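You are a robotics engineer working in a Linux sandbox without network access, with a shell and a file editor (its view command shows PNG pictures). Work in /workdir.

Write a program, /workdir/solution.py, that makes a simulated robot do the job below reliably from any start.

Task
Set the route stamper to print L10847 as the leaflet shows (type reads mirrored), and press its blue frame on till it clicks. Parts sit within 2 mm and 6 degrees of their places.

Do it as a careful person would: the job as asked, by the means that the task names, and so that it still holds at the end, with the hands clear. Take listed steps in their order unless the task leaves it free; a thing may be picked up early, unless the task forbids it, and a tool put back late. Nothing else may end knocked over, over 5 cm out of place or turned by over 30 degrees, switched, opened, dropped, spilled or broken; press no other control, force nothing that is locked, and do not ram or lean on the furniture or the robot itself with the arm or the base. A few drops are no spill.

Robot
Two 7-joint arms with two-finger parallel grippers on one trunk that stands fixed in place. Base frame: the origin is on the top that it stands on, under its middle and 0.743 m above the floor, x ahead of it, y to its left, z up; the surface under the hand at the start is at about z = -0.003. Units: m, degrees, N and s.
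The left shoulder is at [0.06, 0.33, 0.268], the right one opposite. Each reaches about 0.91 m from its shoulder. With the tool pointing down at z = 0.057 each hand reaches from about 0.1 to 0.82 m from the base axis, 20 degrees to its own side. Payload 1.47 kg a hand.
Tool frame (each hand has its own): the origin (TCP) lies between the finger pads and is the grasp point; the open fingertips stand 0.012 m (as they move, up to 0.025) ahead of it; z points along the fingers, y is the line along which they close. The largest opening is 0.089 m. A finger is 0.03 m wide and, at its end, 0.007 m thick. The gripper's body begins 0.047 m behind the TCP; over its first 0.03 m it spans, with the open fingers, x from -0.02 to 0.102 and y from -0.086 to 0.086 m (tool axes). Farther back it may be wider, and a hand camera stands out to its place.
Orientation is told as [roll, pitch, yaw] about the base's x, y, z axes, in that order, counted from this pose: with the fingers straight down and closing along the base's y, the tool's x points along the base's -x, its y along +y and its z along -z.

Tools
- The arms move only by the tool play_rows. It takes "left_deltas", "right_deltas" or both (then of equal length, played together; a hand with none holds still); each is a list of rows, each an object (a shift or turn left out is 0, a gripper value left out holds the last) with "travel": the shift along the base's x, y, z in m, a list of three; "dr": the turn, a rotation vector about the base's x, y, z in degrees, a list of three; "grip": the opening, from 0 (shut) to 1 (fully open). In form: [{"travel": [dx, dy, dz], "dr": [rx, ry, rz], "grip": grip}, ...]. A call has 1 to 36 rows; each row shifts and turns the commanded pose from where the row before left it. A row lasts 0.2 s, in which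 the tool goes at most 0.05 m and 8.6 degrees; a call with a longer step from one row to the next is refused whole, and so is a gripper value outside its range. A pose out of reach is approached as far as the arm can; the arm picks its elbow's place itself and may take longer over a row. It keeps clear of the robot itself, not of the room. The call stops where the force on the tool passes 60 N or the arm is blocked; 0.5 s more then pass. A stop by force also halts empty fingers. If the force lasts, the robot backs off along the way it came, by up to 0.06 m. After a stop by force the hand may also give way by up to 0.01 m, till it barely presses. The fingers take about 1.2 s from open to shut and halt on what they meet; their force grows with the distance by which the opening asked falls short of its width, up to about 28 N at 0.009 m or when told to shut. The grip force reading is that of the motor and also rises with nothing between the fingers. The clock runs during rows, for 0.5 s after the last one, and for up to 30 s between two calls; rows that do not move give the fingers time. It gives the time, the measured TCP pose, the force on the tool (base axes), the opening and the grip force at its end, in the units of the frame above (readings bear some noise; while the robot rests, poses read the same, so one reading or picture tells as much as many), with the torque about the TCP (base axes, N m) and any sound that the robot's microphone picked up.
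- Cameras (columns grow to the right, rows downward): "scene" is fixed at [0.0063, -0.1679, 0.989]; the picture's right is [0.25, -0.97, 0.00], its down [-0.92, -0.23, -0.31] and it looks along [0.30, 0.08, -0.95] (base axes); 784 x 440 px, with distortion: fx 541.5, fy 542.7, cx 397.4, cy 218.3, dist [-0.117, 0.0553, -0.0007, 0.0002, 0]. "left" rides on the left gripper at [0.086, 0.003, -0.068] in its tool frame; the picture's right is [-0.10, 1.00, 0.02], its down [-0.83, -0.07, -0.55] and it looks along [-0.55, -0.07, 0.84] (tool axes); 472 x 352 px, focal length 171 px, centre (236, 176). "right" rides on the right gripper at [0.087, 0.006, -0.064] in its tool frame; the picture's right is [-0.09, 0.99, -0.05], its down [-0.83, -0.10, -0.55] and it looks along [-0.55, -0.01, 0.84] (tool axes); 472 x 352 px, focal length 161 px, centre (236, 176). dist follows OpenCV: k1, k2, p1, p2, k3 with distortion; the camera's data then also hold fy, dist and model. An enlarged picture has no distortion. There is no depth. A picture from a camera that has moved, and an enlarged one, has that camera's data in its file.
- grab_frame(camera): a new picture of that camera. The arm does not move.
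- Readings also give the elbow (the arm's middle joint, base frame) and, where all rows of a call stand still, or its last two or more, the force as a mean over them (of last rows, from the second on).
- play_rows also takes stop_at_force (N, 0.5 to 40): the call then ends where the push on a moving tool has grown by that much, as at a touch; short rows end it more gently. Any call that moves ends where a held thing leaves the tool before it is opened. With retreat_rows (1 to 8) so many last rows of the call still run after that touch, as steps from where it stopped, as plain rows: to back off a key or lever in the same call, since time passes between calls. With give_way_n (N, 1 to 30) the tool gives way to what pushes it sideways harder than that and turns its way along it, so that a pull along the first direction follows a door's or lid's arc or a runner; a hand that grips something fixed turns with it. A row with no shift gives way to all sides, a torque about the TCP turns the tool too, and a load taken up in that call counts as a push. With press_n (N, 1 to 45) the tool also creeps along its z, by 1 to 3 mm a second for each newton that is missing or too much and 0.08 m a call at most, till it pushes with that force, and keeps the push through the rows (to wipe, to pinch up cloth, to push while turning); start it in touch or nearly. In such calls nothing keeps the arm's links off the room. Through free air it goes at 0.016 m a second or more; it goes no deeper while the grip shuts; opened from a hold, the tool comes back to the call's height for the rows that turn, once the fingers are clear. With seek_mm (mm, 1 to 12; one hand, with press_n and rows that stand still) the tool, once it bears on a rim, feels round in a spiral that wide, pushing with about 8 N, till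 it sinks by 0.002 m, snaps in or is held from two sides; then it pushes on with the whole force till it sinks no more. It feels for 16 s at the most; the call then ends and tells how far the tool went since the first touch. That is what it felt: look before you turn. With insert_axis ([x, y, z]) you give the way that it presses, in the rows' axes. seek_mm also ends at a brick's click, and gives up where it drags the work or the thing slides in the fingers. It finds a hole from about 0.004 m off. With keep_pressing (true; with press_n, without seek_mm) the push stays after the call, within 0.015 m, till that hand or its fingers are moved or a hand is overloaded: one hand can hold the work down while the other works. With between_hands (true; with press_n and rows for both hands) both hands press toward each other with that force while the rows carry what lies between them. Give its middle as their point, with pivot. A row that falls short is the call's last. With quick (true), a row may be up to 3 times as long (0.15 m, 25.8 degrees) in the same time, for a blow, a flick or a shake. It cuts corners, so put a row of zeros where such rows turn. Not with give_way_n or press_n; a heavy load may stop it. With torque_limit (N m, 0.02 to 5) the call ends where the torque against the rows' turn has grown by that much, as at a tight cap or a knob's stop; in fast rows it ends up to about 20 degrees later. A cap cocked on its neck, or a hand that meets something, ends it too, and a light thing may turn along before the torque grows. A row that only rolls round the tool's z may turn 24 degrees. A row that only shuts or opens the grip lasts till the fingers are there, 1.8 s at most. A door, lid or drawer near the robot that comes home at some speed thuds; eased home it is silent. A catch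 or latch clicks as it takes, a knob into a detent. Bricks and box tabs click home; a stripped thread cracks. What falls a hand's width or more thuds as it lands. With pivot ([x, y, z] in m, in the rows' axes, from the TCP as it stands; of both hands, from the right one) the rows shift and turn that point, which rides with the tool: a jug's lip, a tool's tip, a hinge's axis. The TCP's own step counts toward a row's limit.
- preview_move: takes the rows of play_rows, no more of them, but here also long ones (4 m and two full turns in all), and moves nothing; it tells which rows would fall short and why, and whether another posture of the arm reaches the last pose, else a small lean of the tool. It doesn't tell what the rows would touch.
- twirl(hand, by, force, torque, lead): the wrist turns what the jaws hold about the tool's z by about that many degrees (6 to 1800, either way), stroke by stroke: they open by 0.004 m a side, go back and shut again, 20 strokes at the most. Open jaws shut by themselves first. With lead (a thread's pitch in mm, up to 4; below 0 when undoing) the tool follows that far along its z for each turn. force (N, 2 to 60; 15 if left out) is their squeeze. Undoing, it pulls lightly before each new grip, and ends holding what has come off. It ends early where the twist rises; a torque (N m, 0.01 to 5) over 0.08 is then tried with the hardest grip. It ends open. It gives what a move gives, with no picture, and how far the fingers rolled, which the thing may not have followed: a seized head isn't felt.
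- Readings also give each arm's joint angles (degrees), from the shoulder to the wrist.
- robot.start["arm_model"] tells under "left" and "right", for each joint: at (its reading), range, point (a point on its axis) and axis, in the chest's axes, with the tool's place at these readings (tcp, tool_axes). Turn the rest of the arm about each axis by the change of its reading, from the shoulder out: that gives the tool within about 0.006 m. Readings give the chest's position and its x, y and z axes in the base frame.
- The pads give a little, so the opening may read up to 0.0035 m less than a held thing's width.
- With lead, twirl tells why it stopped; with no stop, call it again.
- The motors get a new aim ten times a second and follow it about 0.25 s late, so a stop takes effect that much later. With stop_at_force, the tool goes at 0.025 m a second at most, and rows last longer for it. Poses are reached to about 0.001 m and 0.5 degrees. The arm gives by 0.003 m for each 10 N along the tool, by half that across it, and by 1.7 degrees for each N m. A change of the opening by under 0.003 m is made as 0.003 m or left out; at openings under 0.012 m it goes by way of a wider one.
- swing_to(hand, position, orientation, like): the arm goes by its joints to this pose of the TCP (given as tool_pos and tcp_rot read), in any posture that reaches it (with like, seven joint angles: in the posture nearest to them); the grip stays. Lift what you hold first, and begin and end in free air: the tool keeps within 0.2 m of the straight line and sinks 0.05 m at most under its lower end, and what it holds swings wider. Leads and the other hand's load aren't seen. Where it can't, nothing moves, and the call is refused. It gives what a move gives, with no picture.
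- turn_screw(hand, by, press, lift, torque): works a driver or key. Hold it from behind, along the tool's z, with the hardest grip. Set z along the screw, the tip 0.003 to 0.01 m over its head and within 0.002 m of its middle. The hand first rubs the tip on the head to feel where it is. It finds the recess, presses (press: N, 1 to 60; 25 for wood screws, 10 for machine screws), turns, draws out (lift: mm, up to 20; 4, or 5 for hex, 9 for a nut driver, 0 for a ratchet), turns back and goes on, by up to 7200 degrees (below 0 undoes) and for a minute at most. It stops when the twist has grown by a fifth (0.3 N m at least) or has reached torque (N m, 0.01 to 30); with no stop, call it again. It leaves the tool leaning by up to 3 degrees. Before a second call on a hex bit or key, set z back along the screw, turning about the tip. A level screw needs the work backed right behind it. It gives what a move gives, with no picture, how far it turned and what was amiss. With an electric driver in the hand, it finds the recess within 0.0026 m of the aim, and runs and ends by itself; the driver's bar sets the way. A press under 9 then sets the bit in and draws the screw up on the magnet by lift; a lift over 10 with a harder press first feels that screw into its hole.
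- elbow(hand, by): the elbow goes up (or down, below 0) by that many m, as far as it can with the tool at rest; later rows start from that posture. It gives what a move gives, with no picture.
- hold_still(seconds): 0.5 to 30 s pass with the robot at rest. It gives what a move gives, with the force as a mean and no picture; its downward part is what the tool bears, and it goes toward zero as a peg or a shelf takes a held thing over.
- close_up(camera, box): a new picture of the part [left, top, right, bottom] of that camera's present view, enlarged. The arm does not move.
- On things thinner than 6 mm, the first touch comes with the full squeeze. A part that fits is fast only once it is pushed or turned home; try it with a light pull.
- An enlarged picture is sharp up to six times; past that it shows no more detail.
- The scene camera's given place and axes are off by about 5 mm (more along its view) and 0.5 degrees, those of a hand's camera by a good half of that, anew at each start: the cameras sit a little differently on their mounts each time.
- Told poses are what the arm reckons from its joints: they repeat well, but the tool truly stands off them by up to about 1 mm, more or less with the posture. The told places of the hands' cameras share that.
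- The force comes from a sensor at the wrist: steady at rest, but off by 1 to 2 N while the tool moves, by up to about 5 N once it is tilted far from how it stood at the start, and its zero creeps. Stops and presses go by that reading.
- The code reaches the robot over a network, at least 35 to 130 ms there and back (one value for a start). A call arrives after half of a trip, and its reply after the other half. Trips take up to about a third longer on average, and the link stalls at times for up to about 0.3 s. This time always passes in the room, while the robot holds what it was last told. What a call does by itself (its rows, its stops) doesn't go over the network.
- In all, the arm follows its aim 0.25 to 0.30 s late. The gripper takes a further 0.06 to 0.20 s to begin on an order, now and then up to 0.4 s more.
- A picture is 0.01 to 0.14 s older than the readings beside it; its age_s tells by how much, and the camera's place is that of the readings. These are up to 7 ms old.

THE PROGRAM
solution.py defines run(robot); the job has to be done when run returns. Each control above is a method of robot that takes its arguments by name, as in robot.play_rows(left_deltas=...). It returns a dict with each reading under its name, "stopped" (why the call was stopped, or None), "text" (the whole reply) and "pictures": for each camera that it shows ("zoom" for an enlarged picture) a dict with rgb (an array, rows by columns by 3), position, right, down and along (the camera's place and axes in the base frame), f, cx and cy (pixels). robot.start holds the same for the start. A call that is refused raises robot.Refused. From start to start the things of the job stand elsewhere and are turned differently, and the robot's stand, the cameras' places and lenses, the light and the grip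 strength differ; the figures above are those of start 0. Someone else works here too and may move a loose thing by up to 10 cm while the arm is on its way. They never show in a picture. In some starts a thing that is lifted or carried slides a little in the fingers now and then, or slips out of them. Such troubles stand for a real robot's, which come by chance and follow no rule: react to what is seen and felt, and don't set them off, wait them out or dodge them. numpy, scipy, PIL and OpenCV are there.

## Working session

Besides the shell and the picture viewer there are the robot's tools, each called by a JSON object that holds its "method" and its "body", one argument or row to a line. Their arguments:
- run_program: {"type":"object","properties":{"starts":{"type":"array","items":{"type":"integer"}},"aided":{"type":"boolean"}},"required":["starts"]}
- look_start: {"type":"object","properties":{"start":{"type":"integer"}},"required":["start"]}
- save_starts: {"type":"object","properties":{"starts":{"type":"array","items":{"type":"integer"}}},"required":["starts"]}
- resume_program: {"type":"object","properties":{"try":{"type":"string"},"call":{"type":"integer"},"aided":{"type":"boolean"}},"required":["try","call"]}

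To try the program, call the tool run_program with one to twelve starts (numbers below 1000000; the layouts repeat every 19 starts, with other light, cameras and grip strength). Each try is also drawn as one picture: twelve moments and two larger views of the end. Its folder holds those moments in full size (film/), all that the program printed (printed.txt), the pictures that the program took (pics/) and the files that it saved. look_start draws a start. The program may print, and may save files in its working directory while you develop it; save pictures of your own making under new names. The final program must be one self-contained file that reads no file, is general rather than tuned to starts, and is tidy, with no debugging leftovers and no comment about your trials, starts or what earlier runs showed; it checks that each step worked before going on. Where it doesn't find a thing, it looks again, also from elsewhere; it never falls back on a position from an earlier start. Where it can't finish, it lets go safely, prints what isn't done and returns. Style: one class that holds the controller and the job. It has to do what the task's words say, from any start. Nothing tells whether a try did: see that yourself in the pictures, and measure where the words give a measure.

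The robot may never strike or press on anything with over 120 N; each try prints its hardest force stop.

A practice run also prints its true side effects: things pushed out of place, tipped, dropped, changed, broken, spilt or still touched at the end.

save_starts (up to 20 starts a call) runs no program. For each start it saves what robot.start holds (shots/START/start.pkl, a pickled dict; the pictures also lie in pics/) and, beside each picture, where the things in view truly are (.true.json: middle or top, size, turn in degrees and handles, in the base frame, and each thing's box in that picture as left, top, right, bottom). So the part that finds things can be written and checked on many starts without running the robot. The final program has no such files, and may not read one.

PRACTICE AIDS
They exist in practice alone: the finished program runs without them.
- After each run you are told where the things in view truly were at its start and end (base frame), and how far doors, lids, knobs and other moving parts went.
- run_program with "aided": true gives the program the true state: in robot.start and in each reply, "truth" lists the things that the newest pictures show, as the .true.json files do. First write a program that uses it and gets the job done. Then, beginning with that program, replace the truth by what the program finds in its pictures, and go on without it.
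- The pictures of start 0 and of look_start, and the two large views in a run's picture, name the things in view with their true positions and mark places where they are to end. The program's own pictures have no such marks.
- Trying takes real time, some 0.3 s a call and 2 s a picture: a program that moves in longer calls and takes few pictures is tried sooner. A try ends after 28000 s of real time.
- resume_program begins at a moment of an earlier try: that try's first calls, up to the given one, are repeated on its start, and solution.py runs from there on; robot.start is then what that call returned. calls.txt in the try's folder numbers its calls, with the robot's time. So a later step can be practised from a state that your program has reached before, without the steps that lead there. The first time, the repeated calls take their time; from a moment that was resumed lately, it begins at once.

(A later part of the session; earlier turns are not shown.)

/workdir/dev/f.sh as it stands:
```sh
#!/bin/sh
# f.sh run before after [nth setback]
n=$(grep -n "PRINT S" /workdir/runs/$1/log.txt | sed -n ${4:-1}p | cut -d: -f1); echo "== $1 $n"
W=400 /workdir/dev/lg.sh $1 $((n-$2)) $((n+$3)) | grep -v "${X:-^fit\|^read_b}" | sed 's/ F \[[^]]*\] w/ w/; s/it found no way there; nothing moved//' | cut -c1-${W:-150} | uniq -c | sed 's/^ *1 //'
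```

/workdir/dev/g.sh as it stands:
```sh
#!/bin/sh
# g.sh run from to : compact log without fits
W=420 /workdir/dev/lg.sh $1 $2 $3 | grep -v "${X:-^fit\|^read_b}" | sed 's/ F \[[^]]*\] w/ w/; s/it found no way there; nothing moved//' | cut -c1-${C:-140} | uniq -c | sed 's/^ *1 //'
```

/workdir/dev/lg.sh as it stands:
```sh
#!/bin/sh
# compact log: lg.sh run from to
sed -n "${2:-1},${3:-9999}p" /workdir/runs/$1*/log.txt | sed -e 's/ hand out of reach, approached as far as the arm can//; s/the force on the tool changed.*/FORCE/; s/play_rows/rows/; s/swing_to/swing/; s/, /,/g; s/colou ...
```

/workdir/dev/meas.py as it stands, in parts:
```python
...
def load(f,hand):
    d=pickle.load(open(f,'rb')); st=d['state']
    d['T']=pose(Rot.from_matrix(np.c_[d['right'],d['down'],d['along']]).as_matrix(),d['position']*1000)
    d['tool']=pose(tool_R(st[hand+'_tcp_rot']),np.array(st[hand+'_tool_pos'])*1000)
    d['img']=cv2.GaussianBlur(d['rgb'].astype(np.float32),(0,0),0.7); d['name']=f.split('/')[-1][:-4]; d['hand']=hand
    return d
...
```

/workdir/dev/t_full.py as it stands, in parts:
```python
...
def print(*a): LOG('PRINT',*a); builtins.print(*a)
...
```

{"method": "run_program", "body": {
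  "starts": [190000,190005,190006,190007,190011,190012,190017,190018,190009,190010],
  "aided": true
}}

```text
start 190000: the program ran to its end; ended at 273 s after 323 calls; force stops 0; side effects: none; picture: runs/036_start190000/film.png
truly, at the start (base frame, m): route stamper body middle [0.331, -0.159, 0.02], turned -179.0 degrees; figure four type block middle [0.362, 0.092, 0.021], turned 63.0 degrees; figure zero type block middle [0.227, 0.003, 0.017], turned 60.0 degrees; figure seven type block middle [0.309, 0.004, 0.021], turned 6.0 degrees; figure one type block middle [0.36, 0.14, 0.021], turned -101.0 degrees; letter l type block middle [0.243, 0.154, 0.013], turned -9.0 degrees; figure eight type block middle [0.43, -0.038, 0.021], turned 3.0 degrees; blue locking frame middle [0.251, -0.406, 0.015], turned 19.0 degrees; figure three type block middle [0.432, 0.051, 0.021], turned -100.0 degrees; letter h type block middle [0.292, 0.076, 0.021], turned -100.0 degrees; figure six type block middle [0.351, 0.005, 0.021], turned -103.0 degrees; route stamper leaflet middle [0.58, -0.166, 0.13], turned -94.0 degrees; type board middle [0.362, 0.064, 0.001], turned -100.0 degrees; frame rest middle [0.248, -0.396, 0.005], turned -92.0 degrees
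truly, at the end (base frame, m): route stamper body middle [0.332, -0.159, 0.02], turned -178.0 degrees; figure four type block middle [0.366, -0.158, 0.037], turned -178.0 degrees; figure zero type block middle [0.321, -0.159, 0.037], turned -178.0 degrees; figure seven type block middle [0.389, -0.157, 0.037], turned -178.0 degrees; figure one type block middle [0.298, -0.16, 0.037], turned 2.0 degrees; letter l type block middle [0.275, -0.16, 0.037], turned -178.0 degrees; figure eight type block middle [0.344, -0.158, 0.037], turned -179.0 degrees; blue locking frame middle [0.332, -0.159, 0.041], turned 2.0 degrees; figure six type block middle [0.351, 0.005, 0.021], turned -103.0 degrees; route stamper leaflet middle [0.58, -0.166, 0.13], turned -94.0 degrees; figure three type block middle [0.432, 0.051, 0.021], turned -100.0 degrees; type board middle [0.362, 0.064, 0.001], turned -100.0 degrees; letter h type block middle [0.292, 0.076, 0.021], turned -100.0 degrees; frame rest middle [0.248, -0.397, 0.005], turned -92.0 degrees
The stamper is set to print L10847 and its frame has clicked on.

start 190005: the program ran to its end; ended at 465 s after 572 calls; force stops 0; side effects: none; picture: runs/036_start190005/film.png
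truly, at the start (base frame, m): route stamper body middle [0.288, -0.064, 0.014], turned -80.0 degrees; figure four type block middle [0.261, 0.236, 0.015], turned 163.0 degrees; figure zero type block middle [0.214, 0.104, 0.015], turned -110.0 degrees; figure seven type block middle [0.385, 0.082, 0.007], turned -69.0 degrees; figure one type block middle [0.346, 0.252, 0.015], turned -111.0 degrees; letter l type block middle [0.408, 0.281, 0.013], turned -140.0 degrees; figure eight type block middle [0.228, 0.044, 0.001], turned -120.0 degrees; blue locking frame middle [0.338, -0.284, 0.011], turned -112.0 degrees; route stamper leaflet middle [0.592, -0.051, 0.124], turned -82.0 degrees; figure three type block middle [0.387, 0.185, 0.015], turned -81.0 degrees; figure six type block middle [0.319, 0.122, 0.015], turned -84.0 degrees; type board middle [0.311, 0.173, -0.004], turned -81.0 degrees; letter h type block middle [0.236, 0.161, 0.015], turned -81.0 degrees; frame rest middle [0.344, -0.268, -0.001], turned -99.0 degrees
truly, at the end (base frame, m): route stamper body middle [0.291, -0.063, 0.014], turned -79.0 degrees; figure four type block middle [0.284, -0.03, 0.03], turned -79.0 degrees; figure zero type block middle [0.292, -0.073, 0.03], turned 101.0 degrees; figure seven type block middle [0.28, -0.009, 0.03], turned -79.0 degrees; figure one type block middle [0.296, -0.095, 0.03], turned -79.0 degrees; letter l type block middle [0.301, -0.117, 0.03], turned -79.0 degrees; figure eight type block middle [0.288, -0.052, 0.03], turned -79.0 degrees; blue locking frame middle [0.291, -0.063, 0.034], turned -79.0 degrees; figure six type block middle [0.319, 0.122, 0.015], turned -84.0 degrees; frame rest middle [0.344, -0.268, -0.001],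 turned -99.0 degrees; letter h type block middle [0.236, 0.162, 0.015], turned -81.0 degrees; type board middle [0.311, 0.173, -0.004], turned -81.0 degrees; route stamper leaflet middle [0.592, -0.051, 0.124], turned -82.0 degrees; figure three type block middle [0.387, 0.185, 0.015], turned -81.0 degrees
The stamper is set to print L10847 and its frame has clicked on.

start 190006: the program ran to its end; ended at 655 s after 634 calls; force stops 0; side effects: none; picture: runs/036_start190006/film.png
truly, at the start (base frame, m): route stamper body middle [0.285, -0.046, 0.018], turned 82.0 degrees; figure four type block middle [0.236, 0.263, 0.02], turned -59.0 degrees; figure zero type block middle [0.091, 0.099, 0.012], turned 127.0 degrees; figure seven type block middle [0.176, 0.254, 0.02], turned 54.0 degrees; figure one type block middle [0.031, 0.198, 0.012], turned 14.0 degrees; letter l type block middle [0.108, 0.236, 0.02], turned -86.0 degrees; figure eight type block middle [0.216, 0.31, 0.012], turned 63.0 degrees; blue locking frame middle [0.371, -0.258, 0.014], turned 66.0 degrees; route stamper leaflet middle [0.445, 0.195, 0.13], turned -62.0 degrees; figure six type block middle [0.221, 0.138, 0.02], turned -68.0 degrees; figure three type block middle [0.259, 0.215, 0.02], turned -65.0 degrees; type board middle [0.198, 0.186, 0.002], turned -65.0 degrees; letter h type block middle [0.138, 0.157, 0.02], turned -65.0 degrees; frame rest middle [0.389, -0.257, 0.006], turned -46.0 degrees
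truly, at the end (base frame, m): route stamper body middle [0.285, -0.048, 0.018], turned 82.0 degrees; figure four type block middle [0.289, -0.017, 0.034], turned -98.0 degrees; figure zero type block middle [0.283, -0.058, 0.034], turned 82.0 degrees; figure seven type block middle [0.293, 0.004, 0.034], turned -98.0 degrees; figure one type block middle [0.28, -0.079, 0.034], turned -98.0 degrees; letter l type block middle [0.277, -0.099, 0.034], turned -98.0 degrees; figure eight type block middle [0.286, -0.037, 0.034], turned -98.0 degrees; blue locking frame middle [0.285, -0.048, 0.037], turned 82.0 degrees; figure six type block middle [0.221, 0.137, 0.02], turned -68.0 degrees; frame rest middle [0.389, -0.257, 0.006], turned -46.0 degrees; letter h type block middle [0.138, 0.157, 0.02], turned -65.0 degrees; route stamper leaflet middle [0.445, 0.195, 0.13], turned -62.0 degrees; type board middle [0.198, 0.186, 0.002], turned -65.0 degrees; figure three type block middle [0.259, 0.215, 0.02], turned -65.0 degrees
Setback with block 7: it slipped out of the fingers.
Setback with block 7: the fingers met something.
Setback with block 7: it is not where it was seen.
Setback with the frame: it slipped out of the fingers.
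The stamper is set to print L10847 and its frame has clicked on.

start 190007: the program ran to its end; ended at 524 s after 670 calls; force stops 0; side effects: none; picture: runs/036_start190007/film.png
truly, at the start (base frame, m): route stamper body middle [0.249, -0.206, 0.021], turned 171.0 degrees; figure four type block middle [0.297, 0.145, 0.021], turned 95.0 degrees; figure zero type block middle [0.375, 0.088, 0.021], turned 175.0 degrees; figure seven type block middle [0.272, -0.045, 0.018], turned -25.0 degrees; figure one type block middle [0.398, 0.122, 0.021], turned 152.0 degrees; letter l type block middle [0.447, 0.073, 0.021], turned -10.0 degrees; figure eight type block middle [0.27, 0.019, 0.021], turned -64.0 degrees; blue locking frame middle [0.21, -0.401, 0.018], turned 83.0 degrees; route stamper leaflet middle [0.516, -0.252, 0.131], turned -105.0 degrees; figure six type block middle [0.342, -0.007, 0.021], turned -104.0 degrees; figure three type block middle [0.426, 0.035, 0.021], turned -101.0 degrees; letter h type block middle [0.279, 0.063, 0.021], turned -101.0 degrees; type board middle [0.352, 0.049, 0.002], turned -101.0 degrees; frame rest middle [0.195, -0.423, 0.006], turned -96.0 degrees
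truly, at the end (base frame, m): route stamper body middle [0.249, -0.206, 0.021], turned 171.0 degrees; figure four type block middle [0.297, 0.145, 0.021], turned 95.0 degrees; figure zero type block middle [0.375, 0.088, 0.021], turned 175.0 degrees; figure seven type block middle [0.271, -0.045, 0.018], turned -25.0 degrees; figure one type block middle [0.398, 0.122, 0.021], turned 152.0 degrees; letter l type block middle [0.426, 0.077, 0.015], turned 98.0 degrees; figure eight type block middle [0.27, 0.019, 0.021], turned -64.0 degrees; blue locking frame middle [0.21, -0.401, 0.018], turned 83.0 degrees; letter h type block middle [0.279, 0.063, 0.021], turned -101.0 degrees; type board middle [0.352, 0.049, 0.002], turned -101.0 degrees; figure six type block middle [0.342, -0.007, 0.021], turned -104.0 degrees; figure three type block middle [0.426, 0.035, 0.021], turned -101.0 degrees
Setback with block L: it slipped out of the fingers.
Setback with block L: there is no way to take it.
Setback with block L: there is no way to take it.
Setback with block L: there is no way to take it.
Setback with block L: there is no way to take it.
Setback with block L: there is no way to take it.
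Setback with block L: there is no way to take it.
Setback with block L: there is no way to take it.
Setback with block L: there is no way to take it.
Setback with block L: there is no way to take it.
Setback with block L: there is no way to take it.
Setback with block L: there is no way to take it.
Setback with block L: there is no way to take it.
Setback with block L: there is no way to take it.
Setback with block L: there is no way to take it.
Stopped: block L could not be set. Not set: block L, block 1, block 0, block 8, block 4, block 7, the frame.

start 190011: the program ran to its end; ended at 419 s after 507 calls; force stops 0; side effects: none; picture: runs/036_start190011/film.png
truly, at the start (base frame, m): route stamper body middle [0.356, -0.125, 0.024], turned 42.0 degrees; figure four type block middle [0.242, 0.137, 0.024], turned -164.0 degrees; figure zero type block middle [0.342, 0.13, 0.024], turned -160.0 degrees; figure seven type block middle [0.373, 0.155, 0.024], turned 19.0 degrees; figure one type block middle [0.458, 0.058, 0.024], turned -16.0 degrees; letter l type block middle [0.261, 0.186, 0.024], turned 25.0 degrees; figure eight type block middle [0.455, 0.235, 0.01], turned 91.0 degrees; blue locking frame middle [0.337, -0.354, 0.021], turned -99.0 degrees; route stamper leaflet middle [0.589, -0.049, 0.132], turned -89.0 degrees; figure three type block middle [0.42, 0.122, 0.024], turned -88.0 degrees; letter h type block middle [0.275, 0.118, 0.024], turned -88.0 degrees; figure six type block middle [0.349, 0.066, 0.024], turned -91.0 degrees; type board middle [0.348, 0.12, 0.004], turned -88.0 degrees; frame rest middle [0.337, -0.354, 0.008], turned -99.0 degrees
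truly, at the end (base frame, m): route stamper body middle [0.355, -0.127, 0.024], turned 42.0 degrees; figure four type block middle [0.381, -0.103, 0.041], turned -138.0 degrees; figure zero type block middle [0.346, -0.135, 0.041], turned -138.0 degrees; figure seven type block middle [0.399, -0.088, 0.041], turned -138.0 degrees; figure one type block middle [0.329, -0.151, 0.041], turned -138.0 degrees; letter l type block middle [0.311, -0.166, 0.041], turned -138.0 degrees; figure eight type block middle [0.363, -0.119, 0.041], turned -138.0 degrees; blue locking frame middle [0.355, -0.127, 0.045], turned -138.0 degrees; figure six type block middle [0.349, 0.066, 0.024], turned -91.0 degrees; route stamper leaflet middle [0.589, -0.049, 0.132], turned -89.0 degrees; frame rest middle [0.337, -0.354, 0.008], turned -99.0 degrees; letter h type block middle [0.275, 0.118, 0.024], turned -88.0 degrees; figure three type block middle [0.42, 0.122, 0.024], turned -88.0 degrees; type board middle [0.348, 0.12, 0.004], turned -88.0 degrees
Setback with block L: it slipped out of the fingers.
Setback with block 8: it slipped out of the fingers.
The stamper is set to print L10847 and its frame has clicked on.

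start 190012: the program ran to its end; ended at 330 s after 377 calls; force stops 0; side effects: none; picture: runs/036_start190012/film.png
truly, at the start (base frame, m): route stamper body middle [0.286, -0.088, 0.021], turned 2.0 degrees; figure four type block middle [0.286, 0.034, 0.022], turned 160.0 degrees; figure zero type block middle [0.249, -0.007, 0.018], turned -7.0 degrees; figure seven type block middle [0.356, 0.089, 0.022], turned 85.0 degrees; figure one type block middle [0.325, 0.146, 0.022], turned -20.0 degrees; letter l type block middle [0.433, 0.16, 0.022], turned -66.0 degrees; figure eight type block middle [0.27, 0.145, 0.022], turned 91.0 degrees; blue locking frame middle [0.245, -0.386, 0.019], turned -108.0 degrees; figure three type block middle [0.407, 0.088, 0.022], turned -93.0 degrees; type board middle [0.334, 0.091, 0.002], turned -93.0 degrees; route stamper leaflet middle [0.557, -0.136, 0.13], turned -97.0 degrees; figure six type block middle [0.331, 0.038, 0.022], turned -96.0 degrees; letter h type block middle [0.26, 0.095, 0.022], turned -93.0 degrees; frame rest middle [0.245, -0.386, 0.006], turned -108.0 degrees
truly, at the end (base frame, m): route stamper body middle [0.284, -0.086, 0.021], turned 2.0 degrees; figure four type block middle [0.319, -0.085, 0.038], turned -178.0 degrees; figure zero type block middle [0.273, -0.087, 0.038], turned 2.0 degrees; figure seven type block middle [0.342, -0.084, 0.038], turned -178.0 degrees; figure one type block middle [0.249, -0.087, 0.038], turned -178.0 degrees; letter l type block middle [0.226, -0.088, 0.038], turned -178.0 degrees; figure eight type block middle [0.296, -0.086, 0.038], turned -178.0 degrees; blue locking frame middle [0.284, -0.086, 0.042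], turned -178.0 degrees; figure six type block middle [0.331, 0.038, 0.022], turned -96.0 degrees; letter h type block middle [0.26, 0.095, 0.022], turned -93.0 degrees; type board middle [0.334, 0.091, 0.002], turned -93.0 degrees; figure three type block middle [0.407, 0.088, 0.022], turned -93.0 degrees; route stamper leaflet middle [0.557, -0.136, 0.13], turned -97.0 degrees; frame rest middle [0.245, -0.386, 0.006], turned -108.0 degrees
Setback with block 1: it is not where it was seen.
The stamper is set to print L10847 and its frame has clicked on.

start 190017: the program ran to its end; ended at 591 s after 763 calls; force stops 0; side effects: none; picture: runs/036_start190017/film.png
truly, at the start (base frame, m): route stamper body middle [0.334, -0.143, 0.019], turned 139.0 degrees; figure four type block middle [0.235, 0.221, 0.006], turned 1.0 degrees; figure zero type block middle [0.293, 0.032, 0.019], turned 92.0 degrees; figure seven type block middle [0.341, 0.214, 0.011], turned 58.0 degrees; figure one type block middle [0.349, 0.097, 0.019], turned 138.0 degrees; letter l type block middle [0.235, 0.062, 0.016], turned 72.0 degrees; figure eight type block middle [0.223, 0.147, 0.006], turned 16.0 degrees; blue locking frame middle [0.256, -0.331, 0.013], turned 171.0 degrees; route stamper leaflet middle [0.581, -0.168, 0.128], turned -99.0 degrees; figure six type block middle [0.35, 0.042, 0.019], turned -101.0 degrees; frame rest middle [0.253, -0.346, 0.004], turned -120.0 degrees; letter h type block middle [0.289, 0.105, 0.019], turned -98.0 degrees; figure three type block middle [0.425, 0.086, 0.019], turned -98.0 degrees; type board middle [0.357, 0.096, 0.0], turned -98.0 degrees
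truly, at the end (base frame, m): route stamper body middle [0.336, -0.144, 0.019], turned 139.0 degrees; figure four type block middle [0.31, -0.121, 0.036], turned -41.0 degrees; figure zero type block middle [0.344, -0.151, 0.036], turned 139.0 degrees; figure seven type block middle [0.292, -0.106, 0.036], turned -41.0 degrees; figure one type block middle [0.362, -0.167, 0.036], turned 139.0 degrees; letter l type block middle [0.379, -0.182, 0.036], turned -41.0 degrees; figure eight type block middle [0.327, -0.136, 0.036], turned -41.0 degrees; blue locking frame middle [0.336, -0.144, 0.04], turned -41.0 degrees; figure six type block middle [0.35, 0.042, 0.019], turned -101.0 degrees; route stamper leaflet middle [0.581, -0.168, 0.128], turned -99.0 degrees; frame rest middle [0.253, -0.345, 0.004], turned -120.0 degrees; figure three type block middle [0.425, 0.086, 0.019], turned -98.0 degrees; type board middle [0.357, 0.096, 0.0], turned -98.0 degrees; letter h type block middle [0.289, 0.105, 0.019], turned -98.0 degrees
Setback with block 4: it slipped out of the fingers.
The stamper is set to print L10847 and its frame has clicked on.

start 190018: the program ran to its end; ended at 332 s after 350 calls; force stops 0; side effects: none; picture: runs/036_start190018/film.png
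truly, at the start (base frame, m): route stamper body middle [0.195, -0.007, 0.017], turned 168.0 degrees; figure four type block middle [0.281, 0.222, 0.018], turned -168.0 degrees; figure zero type block middle [0.2, 0.094, 0.018], turned 11.0 degrees; figure seven type block middle [0.151, 0.072, 0.018], turned 170.0 degrees; figure one type block middle [0.252, 0.142, 0.018], turned -56.0 degrees; letter l type block middle [0.33, 0.215, 0.018], turned -39.0 degrees; figure eight type block middle [0.189, 0.183, 0.018], turned 73.0 degrees; blue locking frame middle [0.223, -0.232, 0.016], turned -97.0 degrees; route stamper leaflet middle [0.494, -0.027, 0.129], turned -82.0 degrees; figure three type block middle [0.308, 0.153, 0.018], turned -85.0 degrees; figure six type block middle [0.243, 0.09, 0.018], turned -88.0 degrees; type board middle [0.237, 0.146, 0.0], turned -85.0 degrees; letter h type block middle [0.167, 0.14, 0.018], turned -85.0 degrees; frame rest middle [0.223, -0.232, 0.004], turned -97.0 degrees
truly, at the end (base frame, m): route stamper body middle [0.198, -0.009, 0.017], turned 167.0 degrees; figure four type block middle [0.167, -0.002, 0.033], turned -13.0 degrees; figure zero type block middle [0.208, -0.011, 0.033], turned 167.0 degrees; figure seven type block middle [0.146, 0.003, 0.033], turned -13.0 degrees; figure one type block middle [0.228, -0.015, 0.033], turned 168.0 degrees; letter l type block middle [0.249, -0.02, 0.033], turned -13.0 degrees; figure eight type block middle [0.188, -0.007, 0.033], turned -12.0 degrees; blue locking frame middle [0.198, -0.009, 0.036], turned 167.0 degrees; figure six type block middle [0.243, 0.09, 0.018], turned -88.0 degrees; letter h type block middle [0.167, 0.14, 0.018], turned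 -85.0 degrees; type board middle [0.237, 0.146, 0.0], turned -85.0 degrees; figure three type block middle [0.308, 0.153, 0.018], turned -85.0 degrees; frame rest middle [0.223, -0.232, 0.004], turned -97.0 degrees; route stamper leaflet middle [0.494, -0.027, 0.129], turned -82.0 degrees
The stamper is set to print L10847 and its frame has clicked on.

start 190009: the program ran to its end; ended at 299 s after 315 calls; force stops 0; side effects: none; picture: runs/036_start190009/film.png
truly, at the start (base frame, m): route stamper body middle [0.289, -0.097, 0.021], turned -89.0 degrees; figure four type block middle [0.253, 0.16, 0.022], turned -47.0 degrees; figure zero type block middle [0.32, 0.039, 0.022], turned -93.0 degrees; figure seven type block middle [0.176, 0.208, 0.014], turned -90.0 degrees; figure one type block middle [0.334, 0.178, 0.022], turned -75.0 degrees; letter l type block middle [0.389, 0.074, 0.022], turned -8.0 degrees; figure eight type block middle [0.206, 0.019, 0.022], turned 112.0 degrees; blue locking frame middle [0.366, -0.32, 0.019], turned -62.0 degrees; figure three type block middle [0.367, 0.131, 0.022], turned -79.0 degrees; route stamper leaflet middle [0.558, -0.014, 0.132], turned -78.0 degrees; figure six type block middle [0.305, 0.063, 0.022], turned -82.0 degrees; type board middle [0.295, 0.116, 0.003], turned -79.0 degrees; letter h type block middle [0.223, 0.102, 0.022], turned -79.0 degrees; frame rest middle [0.354, -0.325, 0.007], turned -96.0 degrees
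truly, at the end (base frame, m): route stamper body middle [0.29, -0.099, 0.021], turned -89.0 degrees; figure four type block middle [0.29, -0.066, 0.038], turned -89.0 degrees; figure zero type block middle [0.29, -0.11, 0.038], turned 91.0 degrees; figure seven type block middle [0.289, -0.044, 0.038], turned -89.0 degrees; figure one type block middle [0.29, -0.132, 0.038], turned 91.0 degrees; letter l type block middle [0.291, -0.154, 0.038], turned -89.0 degrees; figure eight type block middle [0.289, -0.088, 0.038], turned -89.0 degrees; blue locking frame middle [0.29, -0.099, 0.041], turned 91.0 degrees; figure six type block middle [0.305, 0.063, 0.022], turned -82.0 degrees; letter h type block middle [0.223, 0.102, 0.022], turned -79.0 degrees; type board middle [0.295, 0.116, 0.003], turned -79.0 degrees; route stamper leaflet middle [0.558, -0.014, 0.132], turned -78.0 degrees; figure three type block middle [0.367, 0.131, 0.022], turned -79.0 degrees; frame rest middle [0.354, -0.325, 0.007], turned -96.0 degrees
The stamper is set to print L10847 and its frame has clicked on.

start 190010: the program ran to its end; ended at 353 s after 362 calls; force stops 0; side effects: none; picture: runs/036_start190010/film.png
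truly, at the start (base frame, m): route stamper body middle [0.305, -0.079, 0.019], turned 93.0 degrees; figure four type block middle [0.337, 0.13, 0.019], turned 65.0 degrees; figure zero type block middle [0.378, 0.22, 0.019], turned 22.0 degrees; figure seven type block middle [0.243, 0.048, 0.011], turned 27.0 degrees; figure one type block middle [0.293, 0.1, 0.019], turned -71.0 degrees; letter l type block middle [0.336, 0.211, 0.019], turned 27.0 degrees; figure eight type block middle [0.424, 0.037, 0.011], turned 89.0 degrees; blue locking frame middle [0.357, -0.36, 0.018], turned -83.0 degrees; figure three type block middle [0.415, 0.154, 0.019], turned -83.0 degrees; type board middle [0.349, 0.146, 0.0], turned -83.0 degrees; route stamper leaflet middle [0.615, -0.027, 0.129], turned -76.0 degrees; letter h type block middle [0.282, 0.137, 0.019], turned -83.0 degrees; figure six type block middle [0.356, 0.091, 0.019], turned -86.0 degrees; frame rest middle [0.357, -0.36, 0.004], turned -83.0 degrees
truly, at the end (base frame, m): route stamper body middle [0.303, -0.077, 0.019], turned 94.0 degrees; figure four type block middle [0.301, -0.044, 0.035], turned -87.0 degrees; figure zero type block middle [0.304, -0.089, 0.035], turned 94.0 degrees; figure seven type block middle [0.3, -0.022, 0.035], turned -86.0 degrees; figure one type block middle [0.306, -0.111, 0.035], turned 93.0 degrees; letter l type block middle [0.307, -0.133, 0.035], turned -86.0 degrees; figure eight type block middle [0.303, -0.066, 0.035], turned -87.0 degrees; blue locking frame middle [0.303, -0.077, 0.039], turned 93.0 degrees; figure six type block middle [0.356, 0.091, 0.019], turned -86.0 degrees; letter h type block middle [0.282, 0.137, 0.019], turned -83.0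 degrees; type board middle [0.349, 0.146, 0.0], turned -83.0 degrees; figure three type block middle [0.415, 0.154, 0.019], turned -83.0 degrees; route stamper leaflet middle [0.615, -0.027, 0.129], turned -76.0 degrees; frame rest middle [0.357, -0.36, 0.004], turned -83.0 degrees
Setback with block 8: it slipped out of the fingers.
Setback with block 8: it is not where it was seen.
The stamper is set to print L10847 and its frame has clicked on.
```

```bash
cd /workdir && python3 dev/judge.py 036 | grep -v "no way to take" | cut -c1-150; X=zzz C=170 dev/f.sh 036_start190007 6 22 1; cat dev/rep.py dev/t_plan.py
```

```text
036_start190000 323 calls; refused 0 stops 1 elbow y 0.3838 -0.378 maxF 9.1
036_start190005 572 calls; refused 13 stops 2 elbow y 0.431 -0.3528 maxF 31.4
    583 TRUTH moved route stamper body [288. -64.  14.] [291. -63.  14.]
036_start190006 634 calls; refused 0 stops 3 elbow y 0.4629 -0.478 maxF 10.0
    378 PRINT Setback with block 7: it slipped out of the fingers.
    400 PRINT Setback with block 7: the fingers met something.
    452 PRINT Setback with block 7: it is not where it was seen.
    579 PRINT Setback with the frame: it slipped out of the fingers.
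036_start190007 670 calls; refused 0 stops 1 elbow y 0.38 -0.3363 maxF 0.8
    82 PRINT Setback with block L: it slipped out of the fingers.
    201 PRINT Stopped: block L could not be set. Not set: block L, block 1, block 0, block 8, block 4, block 7, the frame.
036_start190009 315 calls; refused 0 stops 2 elbow y 0.3731 -0.394 maxF 8.9
036_start190010 362 calls; refused 0 stops 3 elbow y 0.374 -0.374 maxF 8.4
    193 PRINT Setback with block 8: it slipped out of the fingers.
    213 PRINT Setback with block 8: it is not where it was seen.
036_start190011 507 calls; refused 0 stops 4 elbow y 0.4179 -0.3347 maxF 21.6
    46 PRINT Setback with block L: it slipped out of the fingers.
    234 PRINT Setback with block 8: it slipped out of the fingers.
036_start190012 377 calls; refused 0 stops 1 elbow y 0.4462 -0.4601 maxF 12.4
    78 PRINT Setback with block 1: it is not where it was seen.
036_start190017 763 calls; refused 2 stops 4 elbow y 0.4441 -0.424 maxF 32.4
    348 PRINT Setback with block 4: it slipped out of the fingers.
036_start190018 350 calls; refused 0 stops 6 elbow y 0.3659 -0.3629 maxF 31.0
    294 TRUTH moved route stamper body [195.  -7.  17.] [198.  -8.  17.]
== 036_start190007 82
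      2 fit L -> {(447.1,72.3,6.4) yaw -9.6 tilt 0.6 c:0.89 m:0.92}
fit L -> {(447.0,72.2,6.2) yaw -9.8 tilt 0.0 c:0.97 m:0.89}
 [159] rows left 135.9 [0.4526,0.0712,0.0474] [0.0,-0.1,-9.6] [32,17,1,128,-1,34,-156] w 0.0255 
TRUTH moved letter l type block [447. 73. 21.] [426. 77. 15.]
 [160] rows left 137.4 [0.452,0.0714,0.1104] [0.0,-0.1,-9.6] [31,9,2,127,0,44,-156] w 0.0161 stopped in row 5 (left hand): the held thing left the too
PRINT Setback with block L: it slipped out of the fingers.
 [163] rows left 140.0 [0.4516,0.0713,0.1477] [0.0,-0.1,-9.6] [31,6,3,124,0,50,-156] w 0.0161 
 [164] swing left 141.6 [0.4673,0.0828,0.2635] [0.1,7.8,36.7] [28,3,0,107,7,73,-118] w 0.0161 
 [171] swing left 147.0 [0.4721,0.1555,0.248] [-0.1,-16.8,-103.4] [18,-6,-3,121,18,65,84] w 0.0161 
 [178] swing left 152.4 [0.457,-0.0113,0.2634] [0.1,7.9,27.2] [35,12,3,96,7,76,-117] w 0.0161 
 [185] swing left 159.1 [0.4513,0.0738,0.2638] [0.0,2.9,-63.3] [40,0,-6,110,-1,72,151] w 0.0161 
 [192] swing left 165.9 [0.4507,0.2453,0.2626] [0.1,8.2,55.3] [9,-12,-1,123,8,72,-119] w 0.0161 
      2 read_block -> None
read_block -> {(441.0,74.2,16.8) yaw 90.9 tilt 90.1 c:0.94 m:0.86 name:L o:0.68}
forget L -> None
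PRINT Setback with block L: there is no way to take it.
 [200] swing left 170.0 [0.4564,0.0872,0.263] [0.0,8.1,36.4] [19,1,9,110,8,73,-118] w 0.0161 
 [207] swing left 176.2 [0.4622,0.1579,0.2478] [-0.1,-17.2,-104.0] [14,-7,0,123,19,65,83] w 0.0161 
 [214] swing left 181.6 [0.4567,-0.0109,0.2629] [-0.1,8.0,27.3] [32,12,6,96,6,75,-116] w 0.0161 
 [221] swing left 188.3 [0.44,0.0765,0.263] [0.2,2.9,-64.0] [36,-2,-2,113,-2,72,151] w 0.0161 
read_block -> {(441.3,71.4,10.1) yaw -116.7 tilt 87.0 c:0.79 m:0.62 name:1 o:0.79}
 [229] swing left 194.2 [0.3906,0.0667,0.1522] [0.0,-27.0,34.9] [44,-4,6,137,-36,50,-71] w 0.0161 
 [230] rows left 195.5 [0.3904,0.0671,0.1409] [0.0,-27.0,35.0] [43,-2,6,138,-37,48,-70] w 0.0161 
read_block -> {(440.9,73.4,15.3) yaw -133.6 tilt 90.3 c:0.88 m:0.75 name:L o:0.91}
forget L -> None
PRINT Setback with block L: there is no way to take it.
 [238] rows left 197.3 [0.3901,0.0664,0.1521] [0.0,-27.0,34.9] [43,-4,6,137,-36,50,-71] w 0.0161 
# offline helpers: exec(open('dev/rep.py').read())
import glob,pickle,sys,os
open('/tmp/all.py','w').write(''.join(open(f).read() for f in sorted(glob.glob('/workdir/src/*.py')))); exec(compile(open('/tmp/all.py').read(),'/tmp/all.py','exec'))
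exec(open('/workdir/dev/dbg.py').read())
class Stop(BaseException): pass
class Replay:
    class Refused(Exception): pass
    def __init__(s,run,upto=None):
        s.start,s.log=pickle.load(open(f'{run}/rec.pkl','rb')); s.i=0; s.upto=upto or len(s.log)
        for o in [s.start]+[l[2] for l in s.log]:
            if isinstance(o,dict):
                for p in (o.get('pictures') or {}).values():
                    if p['rgb'].ndim<3: p['rgb']=cv2.imdecode(p['rgb'],1)
    def __getattr__(s,n):
        def g(**k):
            if s.i>=s.upto: raise Stop()
            m,kk,o=s.log[s.i]
            if m!=n: print('MISMATCH at',s.i+1,n,m); raise Stop()
            s.i+=1
            if isinstance(o,str): raise s.Refused(o)
            return o
        return g
def draw(view,items,zoom=2):
    im=cv2.resize((255*np.clip(view.image/np.percentile(view.image,99.5),0,1)**0.8).astype(np.uint8)[...,::-1],None,fx=zoom,fy=zoom,interpolation=cv2.INTER_CUBIC)
    for k,(shape,T) in enumerate(items):
        p=visible_edges(view,shape,T,[it for j,it in enumerate(items) if j!=k])[1]
        for q in p: cv2.circle(im,tuple(np.int32(((q+0.5)*zoom-0.5)*16)),22,[(0,255,0),(0,255,255),(255,255,0),(255,0,255)][k%4],-1,cv2.LINE_AA,4)
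    return im
def grid(ims,cols,out):
    ims=list(ims)
    while len(ims)%cols: ims.append(ims[0]*0)
    cv2.imwrite(out,np.vstack([np.hstack(ims[i:i+cols]) for i in range(0,len(ims),cols)]))
class Still:
    class Refused(Exception): pass
    def __init__(s,n):
        import json
        s.start=pickle.load(open(f'/workdir/shots/{n}/start.pkl','rb'))
        s.true={x['name']:x for c in ('scene','left','right') for x in json.load(open(f'/workdir/shots/{n}/pics/000_{c}.true.json'))['things']}
    def grab_frame(s,camera): return s.start
SHOTS=sorted(int(x) for x in os.listdir('/workdir/shots') if x.isdigit() and os.path.exists(f'/workdir/shots/{x}/start.pkl'))
def collect(run,method,upto=None):
    """replays the run with its own code and collects calls of a method"""
    import types
    m=types.ModuleType('m'); src=open(glob.glob(f'/workdir/runs/{run}*/solution.py')[0]).read(); exec(src,m.__dict__); m.print=lambda *a:None
    calls=[]; f=getattr(m.StamperJob,method); r=Replay(glob.glob(f'/workdir/runs/{run}*')[0],upto)
    def g(self,*a,**k):
        st=Record(i=r.i,things=dict(self.things),load=self.load and Record(**vars(self.load)),a=a,k=k,job=self,state=dict(self.state),done=list(self.done),out=None); calls.append(st)
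        st.out=f(self,*a,**k); return st.out
    setattr(m.StamperJob,method,g)
    try: m.main(r)
    except Stop: pass
    return calls
def drawm(view,shape,T,screens=(),zoom=1.5,reach=1):
    im=draw(view,[],zoom); point,pixel,normal,tone=visible_edges(view,shape,T,screens)
    d=pixels_per_mm(view,apply(T,point.mean(0))); off,sure=find_edges(view,pixel,normal,tone,max(2,reach*d)); tol=max(.7,.4*reach*d)
    for q,o,s,t in zip(pixel,off,sure,tone):
        col=(0,0,255) if s<.15 else (0,255,255) if abs(o)>tol else (0,255,0)
        cv2.circle(im,tuple(np.int32(((q+0.5)*zoom-0.5)*16)),36 if t.any() else 18,col,-1,cv2.LINE_AA,4)
    return im
exec(open('dev/rep.py').read())
N={'letter l':'L','figure one':'1','figure zero':'0','figure eight':'8','figure four':'4','figure seven':'7','figure six':'6','figure three':'3','letter h':'H'}
LF=pickle.load(open('dev/leaflets.pkl','rb'))
def job(n):
    r=Still(n); J=StamperJob(r); b=r.true['route stamper body']; J.set_scale(b['size'][0]/0.172); J.table=1000*b['foot_top_z'][0]; J.leaflet=LF[n]
    for a in J.arms.values(): a.obstacles=[(J.leaflet_shape,J.leaflet@turn(x=-LEAFLET_LEAN))]
    J.face_wall(heading(J.leaflet[:3,0])+180,12)
    J.place_body(shift(*1000*np.array(b['centre'][:2]),J.table+J.scale*BODY_HEIGHT)@turn(z=b['yaw']))
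    for k,t in r.true.items():
        name='frame' if k.startswith('blue') else N.get(k.replace(' type block',''))
        if name: J.things[name]=shift(*1000*np.array(t['centre']))@turn(z=t['yaw'])@shift(*-J.shapes[name].middle)
    return J
if __name__=='__main__':
  for n in map(int,sys.argv[1:]):
    J=job(n); out=[]; t0=time.time()
    for name in STEPS:
        try:
            T=J.things[name]; p=J.cheapest(name,[]); j=postures(J.arms[p.hand],T@p.hold)[0][1]
            out.append(f"{name[0]}:{p.hand[0]}{'' if p.seated is not None else '*'}{p.cost-1.5:.1f}"+(f" lean{180-tilt(p.hold):.0f}" if tilt(p.hold)<175 else '')+(f" x{p.hold[0,3]:.0f} j3={np.degrees(j[2]):.0f} j4={np.degrees(j[3]):.0f}" if name=='frame' else ''))
        except (RuntimeError,KeyError) as e: out.append(name[0]+':NO')
        J.done.add(name); J.things[name]=J.seat(name)
    print(n,' | '.join(out),round(time.time()-t0),'s')
```

View /workdir/runs/036_start190007/film.png

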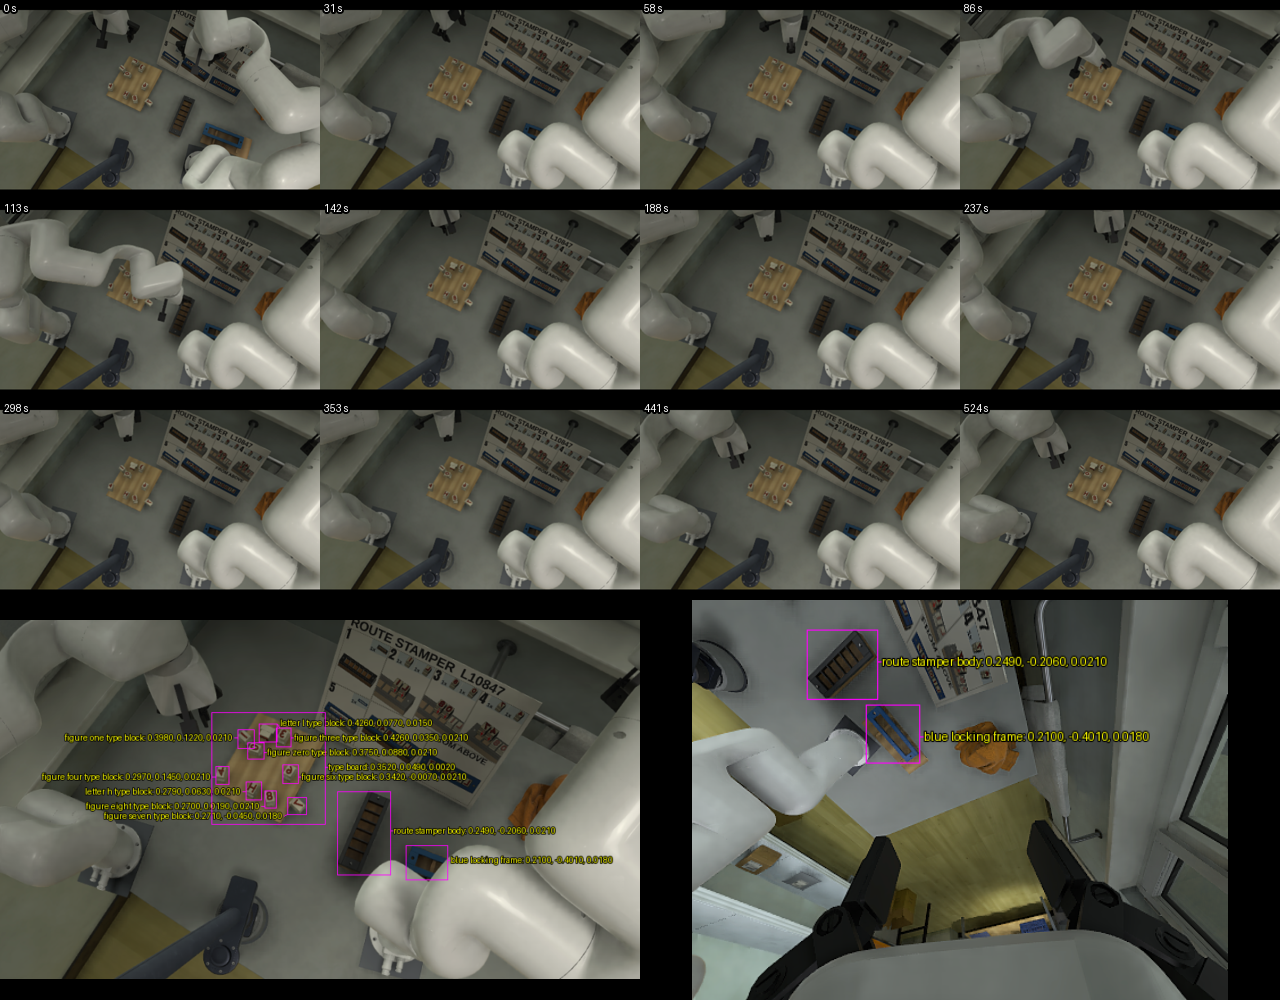

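```bash
cd /workdir && cat > dev/slips.py <<'E'
# where slipped things landed (aided runs)
import sys,glob,pickle,numpy as np,re
N={'L':'letter l','1':'figure one','0':'figure zero','8':'figure eight','4':'figure four','7':'figure seven','frame':'blue'}
for d in sorted(glob.glob('/workdir/runs/0*')):
    if d[14:17]<sys.argv[1]: continue
    try: L=open(d+'/log.txt').read()
    except: continue
    names=re.findall(r'Setback with (?:block|the) (\w+): it slipped',L)
    if not names: continue
    try: st,log=pickle.load(open(d+'/rec.pkl','rb'))
    except: continue
    idx=[i for i,(m,k,o) in enumerate(log) if isinstance(o,dict) and 'left the tool' in str(o.get('stopped'))]
    for name,i in zip(names,idx):
        def get(rng):
            for j in rng:
                o=log[j][2]
                if isinstance(o,dict):
                    for t in o.get('truth') or []:
                        if t['name'].startswith(N[name]): return t
        a,b=get(range(i-1,0,-1)),get(range(i+4,len(log)))
        h='left' if 'left' in str(log[i][1])[:20] else 'right'
        print(d[14:],name,'tool',log[i][2][h+'_tool_pos'],'landed',b and (b['centre'],b['tilt']))
E
python3 dev/slips.py 020; C=150 dev/g.sh 036_start190007 1 78 | head -50
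```

```text
021_start7 1 tool [0.2817, -0.1811, 0.1055] landed ([0.294, -0.147, 0.014], 0)
023_start6 4 tool [0.2368, 0.1847, 0.1049] landed ([0.247, 0.237, 0.02], 0)
030_start102 7 tool [0.214, -0.1452, 0.1075] landed ([0.346, -0.077, 0.014], 0)
030_start102 frame tool [0.2043, -0.4507, 0.0908] landed ([0.21, -0.402, 0.018], 0)
030_start102 frame tool [0.2039, -0.4514, 0.0926] landed ([0.212, -0.405, 0.018], 0)
031_start111 L tool [0.3583, -0.0349, 0.1054] landed ([0.376, -0.068, 0.006], 90)
033_start120 8 tool [0.2747, 0.0268, 0.1032] landed ([0.284, 0.063, 0.012], 0)
033_start125 L tool [0.2955, -0.0512, 0.1088] landed ([0.274, -0.013, 0.01], 90)
034_start121 L tool [0.3621, -0.0896, 0.1074] landed ([0.393, 0.001, 0.022], 109)
034_start121 0 tool [0.2829, -0.1419, 0.1077] landed ([0.296, -0.115, 0.014], 0)
034_start121 7 tool [0.2139, -0.144, 0.1082] landed ([0.229, -0.095, 0.014], 109)
034_start123 L tool [0.362, 0.0239, 0.1079] landed ([0.404, 0.011, 0.009], 90)
035_start127 1 tool [0.2631, 0.2248, 0.1013] landed ([0.249, 0.223, 0.013], 0)
035_start128 7 tool [0.3732, -0.0031, 0.1062] landed ([0.353, -0.016, 0.005], 90)
036_start190006 7 tool [0.1752, 0.2532, 0.1077] landed ([0.177, 0.255, 0.02], 0)
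036_start190006 frame tool [0.2197, -0.0374, 0.0981] landed ([0.208, -0.068, 0.002], 0)
036_start190007 L tool [0.452, 0.0714, 0.1104] landed ([0.426, 0.077, 0.015], 90)
036_start190010 8 tool [0.3482, -0.0265, 0.1068] landed ([0.351, -0.022, 0.011], 0)
036_start190011 L tool [0.2905, -0.0191, 0.112] landed ([0.313, 0.003, 0.016], 0)
036_start190011 8 tool [0.389, 0.125, 0.0979] landed ([0.417, 0.192, 0.018], 90)
036_start190017 4 tool [0.2316, 0.0726, 0.1074] landed ([0.191, 0.12, 0.006], 90)
 fit [[2.15,0.08,-3.85,0.14,-0.16,0.05],0.84,0.84]
 fit [[-2.03,-3.08,1.23,0.02,-0.05,-0.01],0.76,0.76]
 [9] swing right 4.5 [0.39,-0.4798,0.535] [-0.1,0.0,-125.1] [-21,-8,-2,73,0,115,-79] w 0.0889 
 [11] swing left 6.8 [0.3186,-0.0864,0.2612] [-0.2,7.8,9.7] [51,5,4,105,7,73,-117] w 0.0889 
 fit [[2.06,0.16,-3.74,0.18,-0.16,0.01],0.80,0.80]
spot_body left -> None
 [18] swing left 13.7 [0.3553,-0.0248,0.2468] [0.0,-17.1,-130.3] [42,-3,1,119,19,65,84] w 0.0889 
 fit [[2.04,-0.08,-3.55,0.1,-0.18,0.03],0.79,0.79]
spot_body left -> None
 [26] swing left 17.4 [0.2998,-0.0875,0.2619] [-0.1,3.1,-90.4] [51,3,10,107,-2,73,151] w 0.0889 
 fit [[1.73,-0.26,-14.32,0.1,0.0,-0.13],0.46,0.46]
spot_body left -> None
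 [32] swing left 24.7 [0.4564,-0.0111,0.2611] [-0.1,8.0,27.4] [34,12,4,97,7,75,-116] w 0.0889 
 fit [[1.92,0.27,-3.63,0.14,-0.15,0.09],0.82,0.82]
spot_body left -> None
 [38] swing left 30.7 [0.4734,0.0593,0.2468] [0.1,-16.8,-112.8] [34,3,-8,112,19,65,85] w 0.0889 
 fit [[1.86,0.23,-3.58,0.11,-0.17,0.05],0.87,0.87]
spot_body left -> None
 [44] swing left 37.0 [0.3154,0.1504,0.2616] [0.0,8.0,31.7] [5,-31,20,138,17,78,-130] w 0.0889 
spot_body left -> None
 [50] swing left 43.5 [0.3652,-0.2435,0.2459] [0.1,-16.9,-139.1] [56,35,0,68,17,76,93] w 0.0889 
spot_body left -> None
 [57] swing left 50.6 [0.2341,-0.0339,0.2465] [0.2,-17.0,-40.2] [48,-26,19,142,1,47,-155] w 0.0889 
spot_body left -> None
 [61] swing left 58.4 [0.4399,-0.0171,0.2618] [-0.1,2.9,-72.6] [38,10,6,99,-2,74,152] w 0.0889 
spot_body left -> None
 [66] swing left 61.9 [0.3269,0.2221,0.2457] [0.2,-17.2,-108.6] [10,-36,0,147,18,73,75] w 0.0889 
spot_body left -> None
 [73] swing left 68.5 [0.2075,0.1975,0.2613] [0.1,8.1,22.9] [7,-58,18,151,20,92,-142] w 0.0889 
spot_body left -> None
 [79] swing left 71.7 [0.4507,0.2456,0.2614] [0.0,8.1,55.5] [8,-12,0,124,8,72,-119] w 0.0889 
spot_body left -> None
 [84] swing left 78.7 [0.2992,0.1427,0.2619] [-0.1,2.9,-68.3] [13,-35,21,140,11,76,139] w 0.0889 
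spot_body left -> None
 [89] swing left 86.5 [0.3603,0.0134,0.2462] [0.0,-16.7,-22.6] [32,-18,17,137,-3,46,-153] w 0.0889 
spot_body left -> None
 [93] swing left 91.3 [0.3679,0.0861,0.2467] [0.1,-17.0,141.5] [28,-1,11,113,0,85,0] w 0.0889 
spot_body left -> None
 [100] swing left 96.0 [0.1898,0.1925,0.262] [-0.2,3.0,-76.8] [15,-64,21,153,16,92,127] w 0.0889 
spot_body left -> None
 [107] swing left 99.4 [0.439,0.2321,0.2618] [0.0,3.2,-44.7] [16,-14,0,125,-2,71,151] w 0.0889 
spot_body left -> None
 [112] swing left 107.2 [0.2439,-0.2349,0.2465] [-0.1,-16.9,-48.9] [70,12,4,104,-10,49,-149] w 0.0889 
spot_body left -> (248.2,-205.7,36.0) yaw 171.5 tilt 0.0
 [116] swing left 110.3 [0.2675,-0.2758,0.1492] [0.0,-4.0,-0.7] [73,36,-1,79,-4,63,-107] w 0.0889 
 [120] swing left 113.2 [0.2688,-0.1358,0.1493] [-0.2,-4.1,-0.9] [67,12,0,117,-5,50,-111] w 0.0889 
study_body left -> True
 [124] swing left 117.6 [0.3154,0.1502,0.2629] [0.0,8.0,31.6] [6,-31,20,138,17,78,-130] w 0.0889 
plan L -> {hold:(0.0,0.0,41.1) yaw 180.0 tilt 180.0 width:25.63 cost:4.40 hand:left name:L}
 [144] rows left 123.0 [0.3156,0.1498,0.2629] [0.1,7.9,31.6] [6,-31,20,137,17,78,-130] w 0.0319 
```

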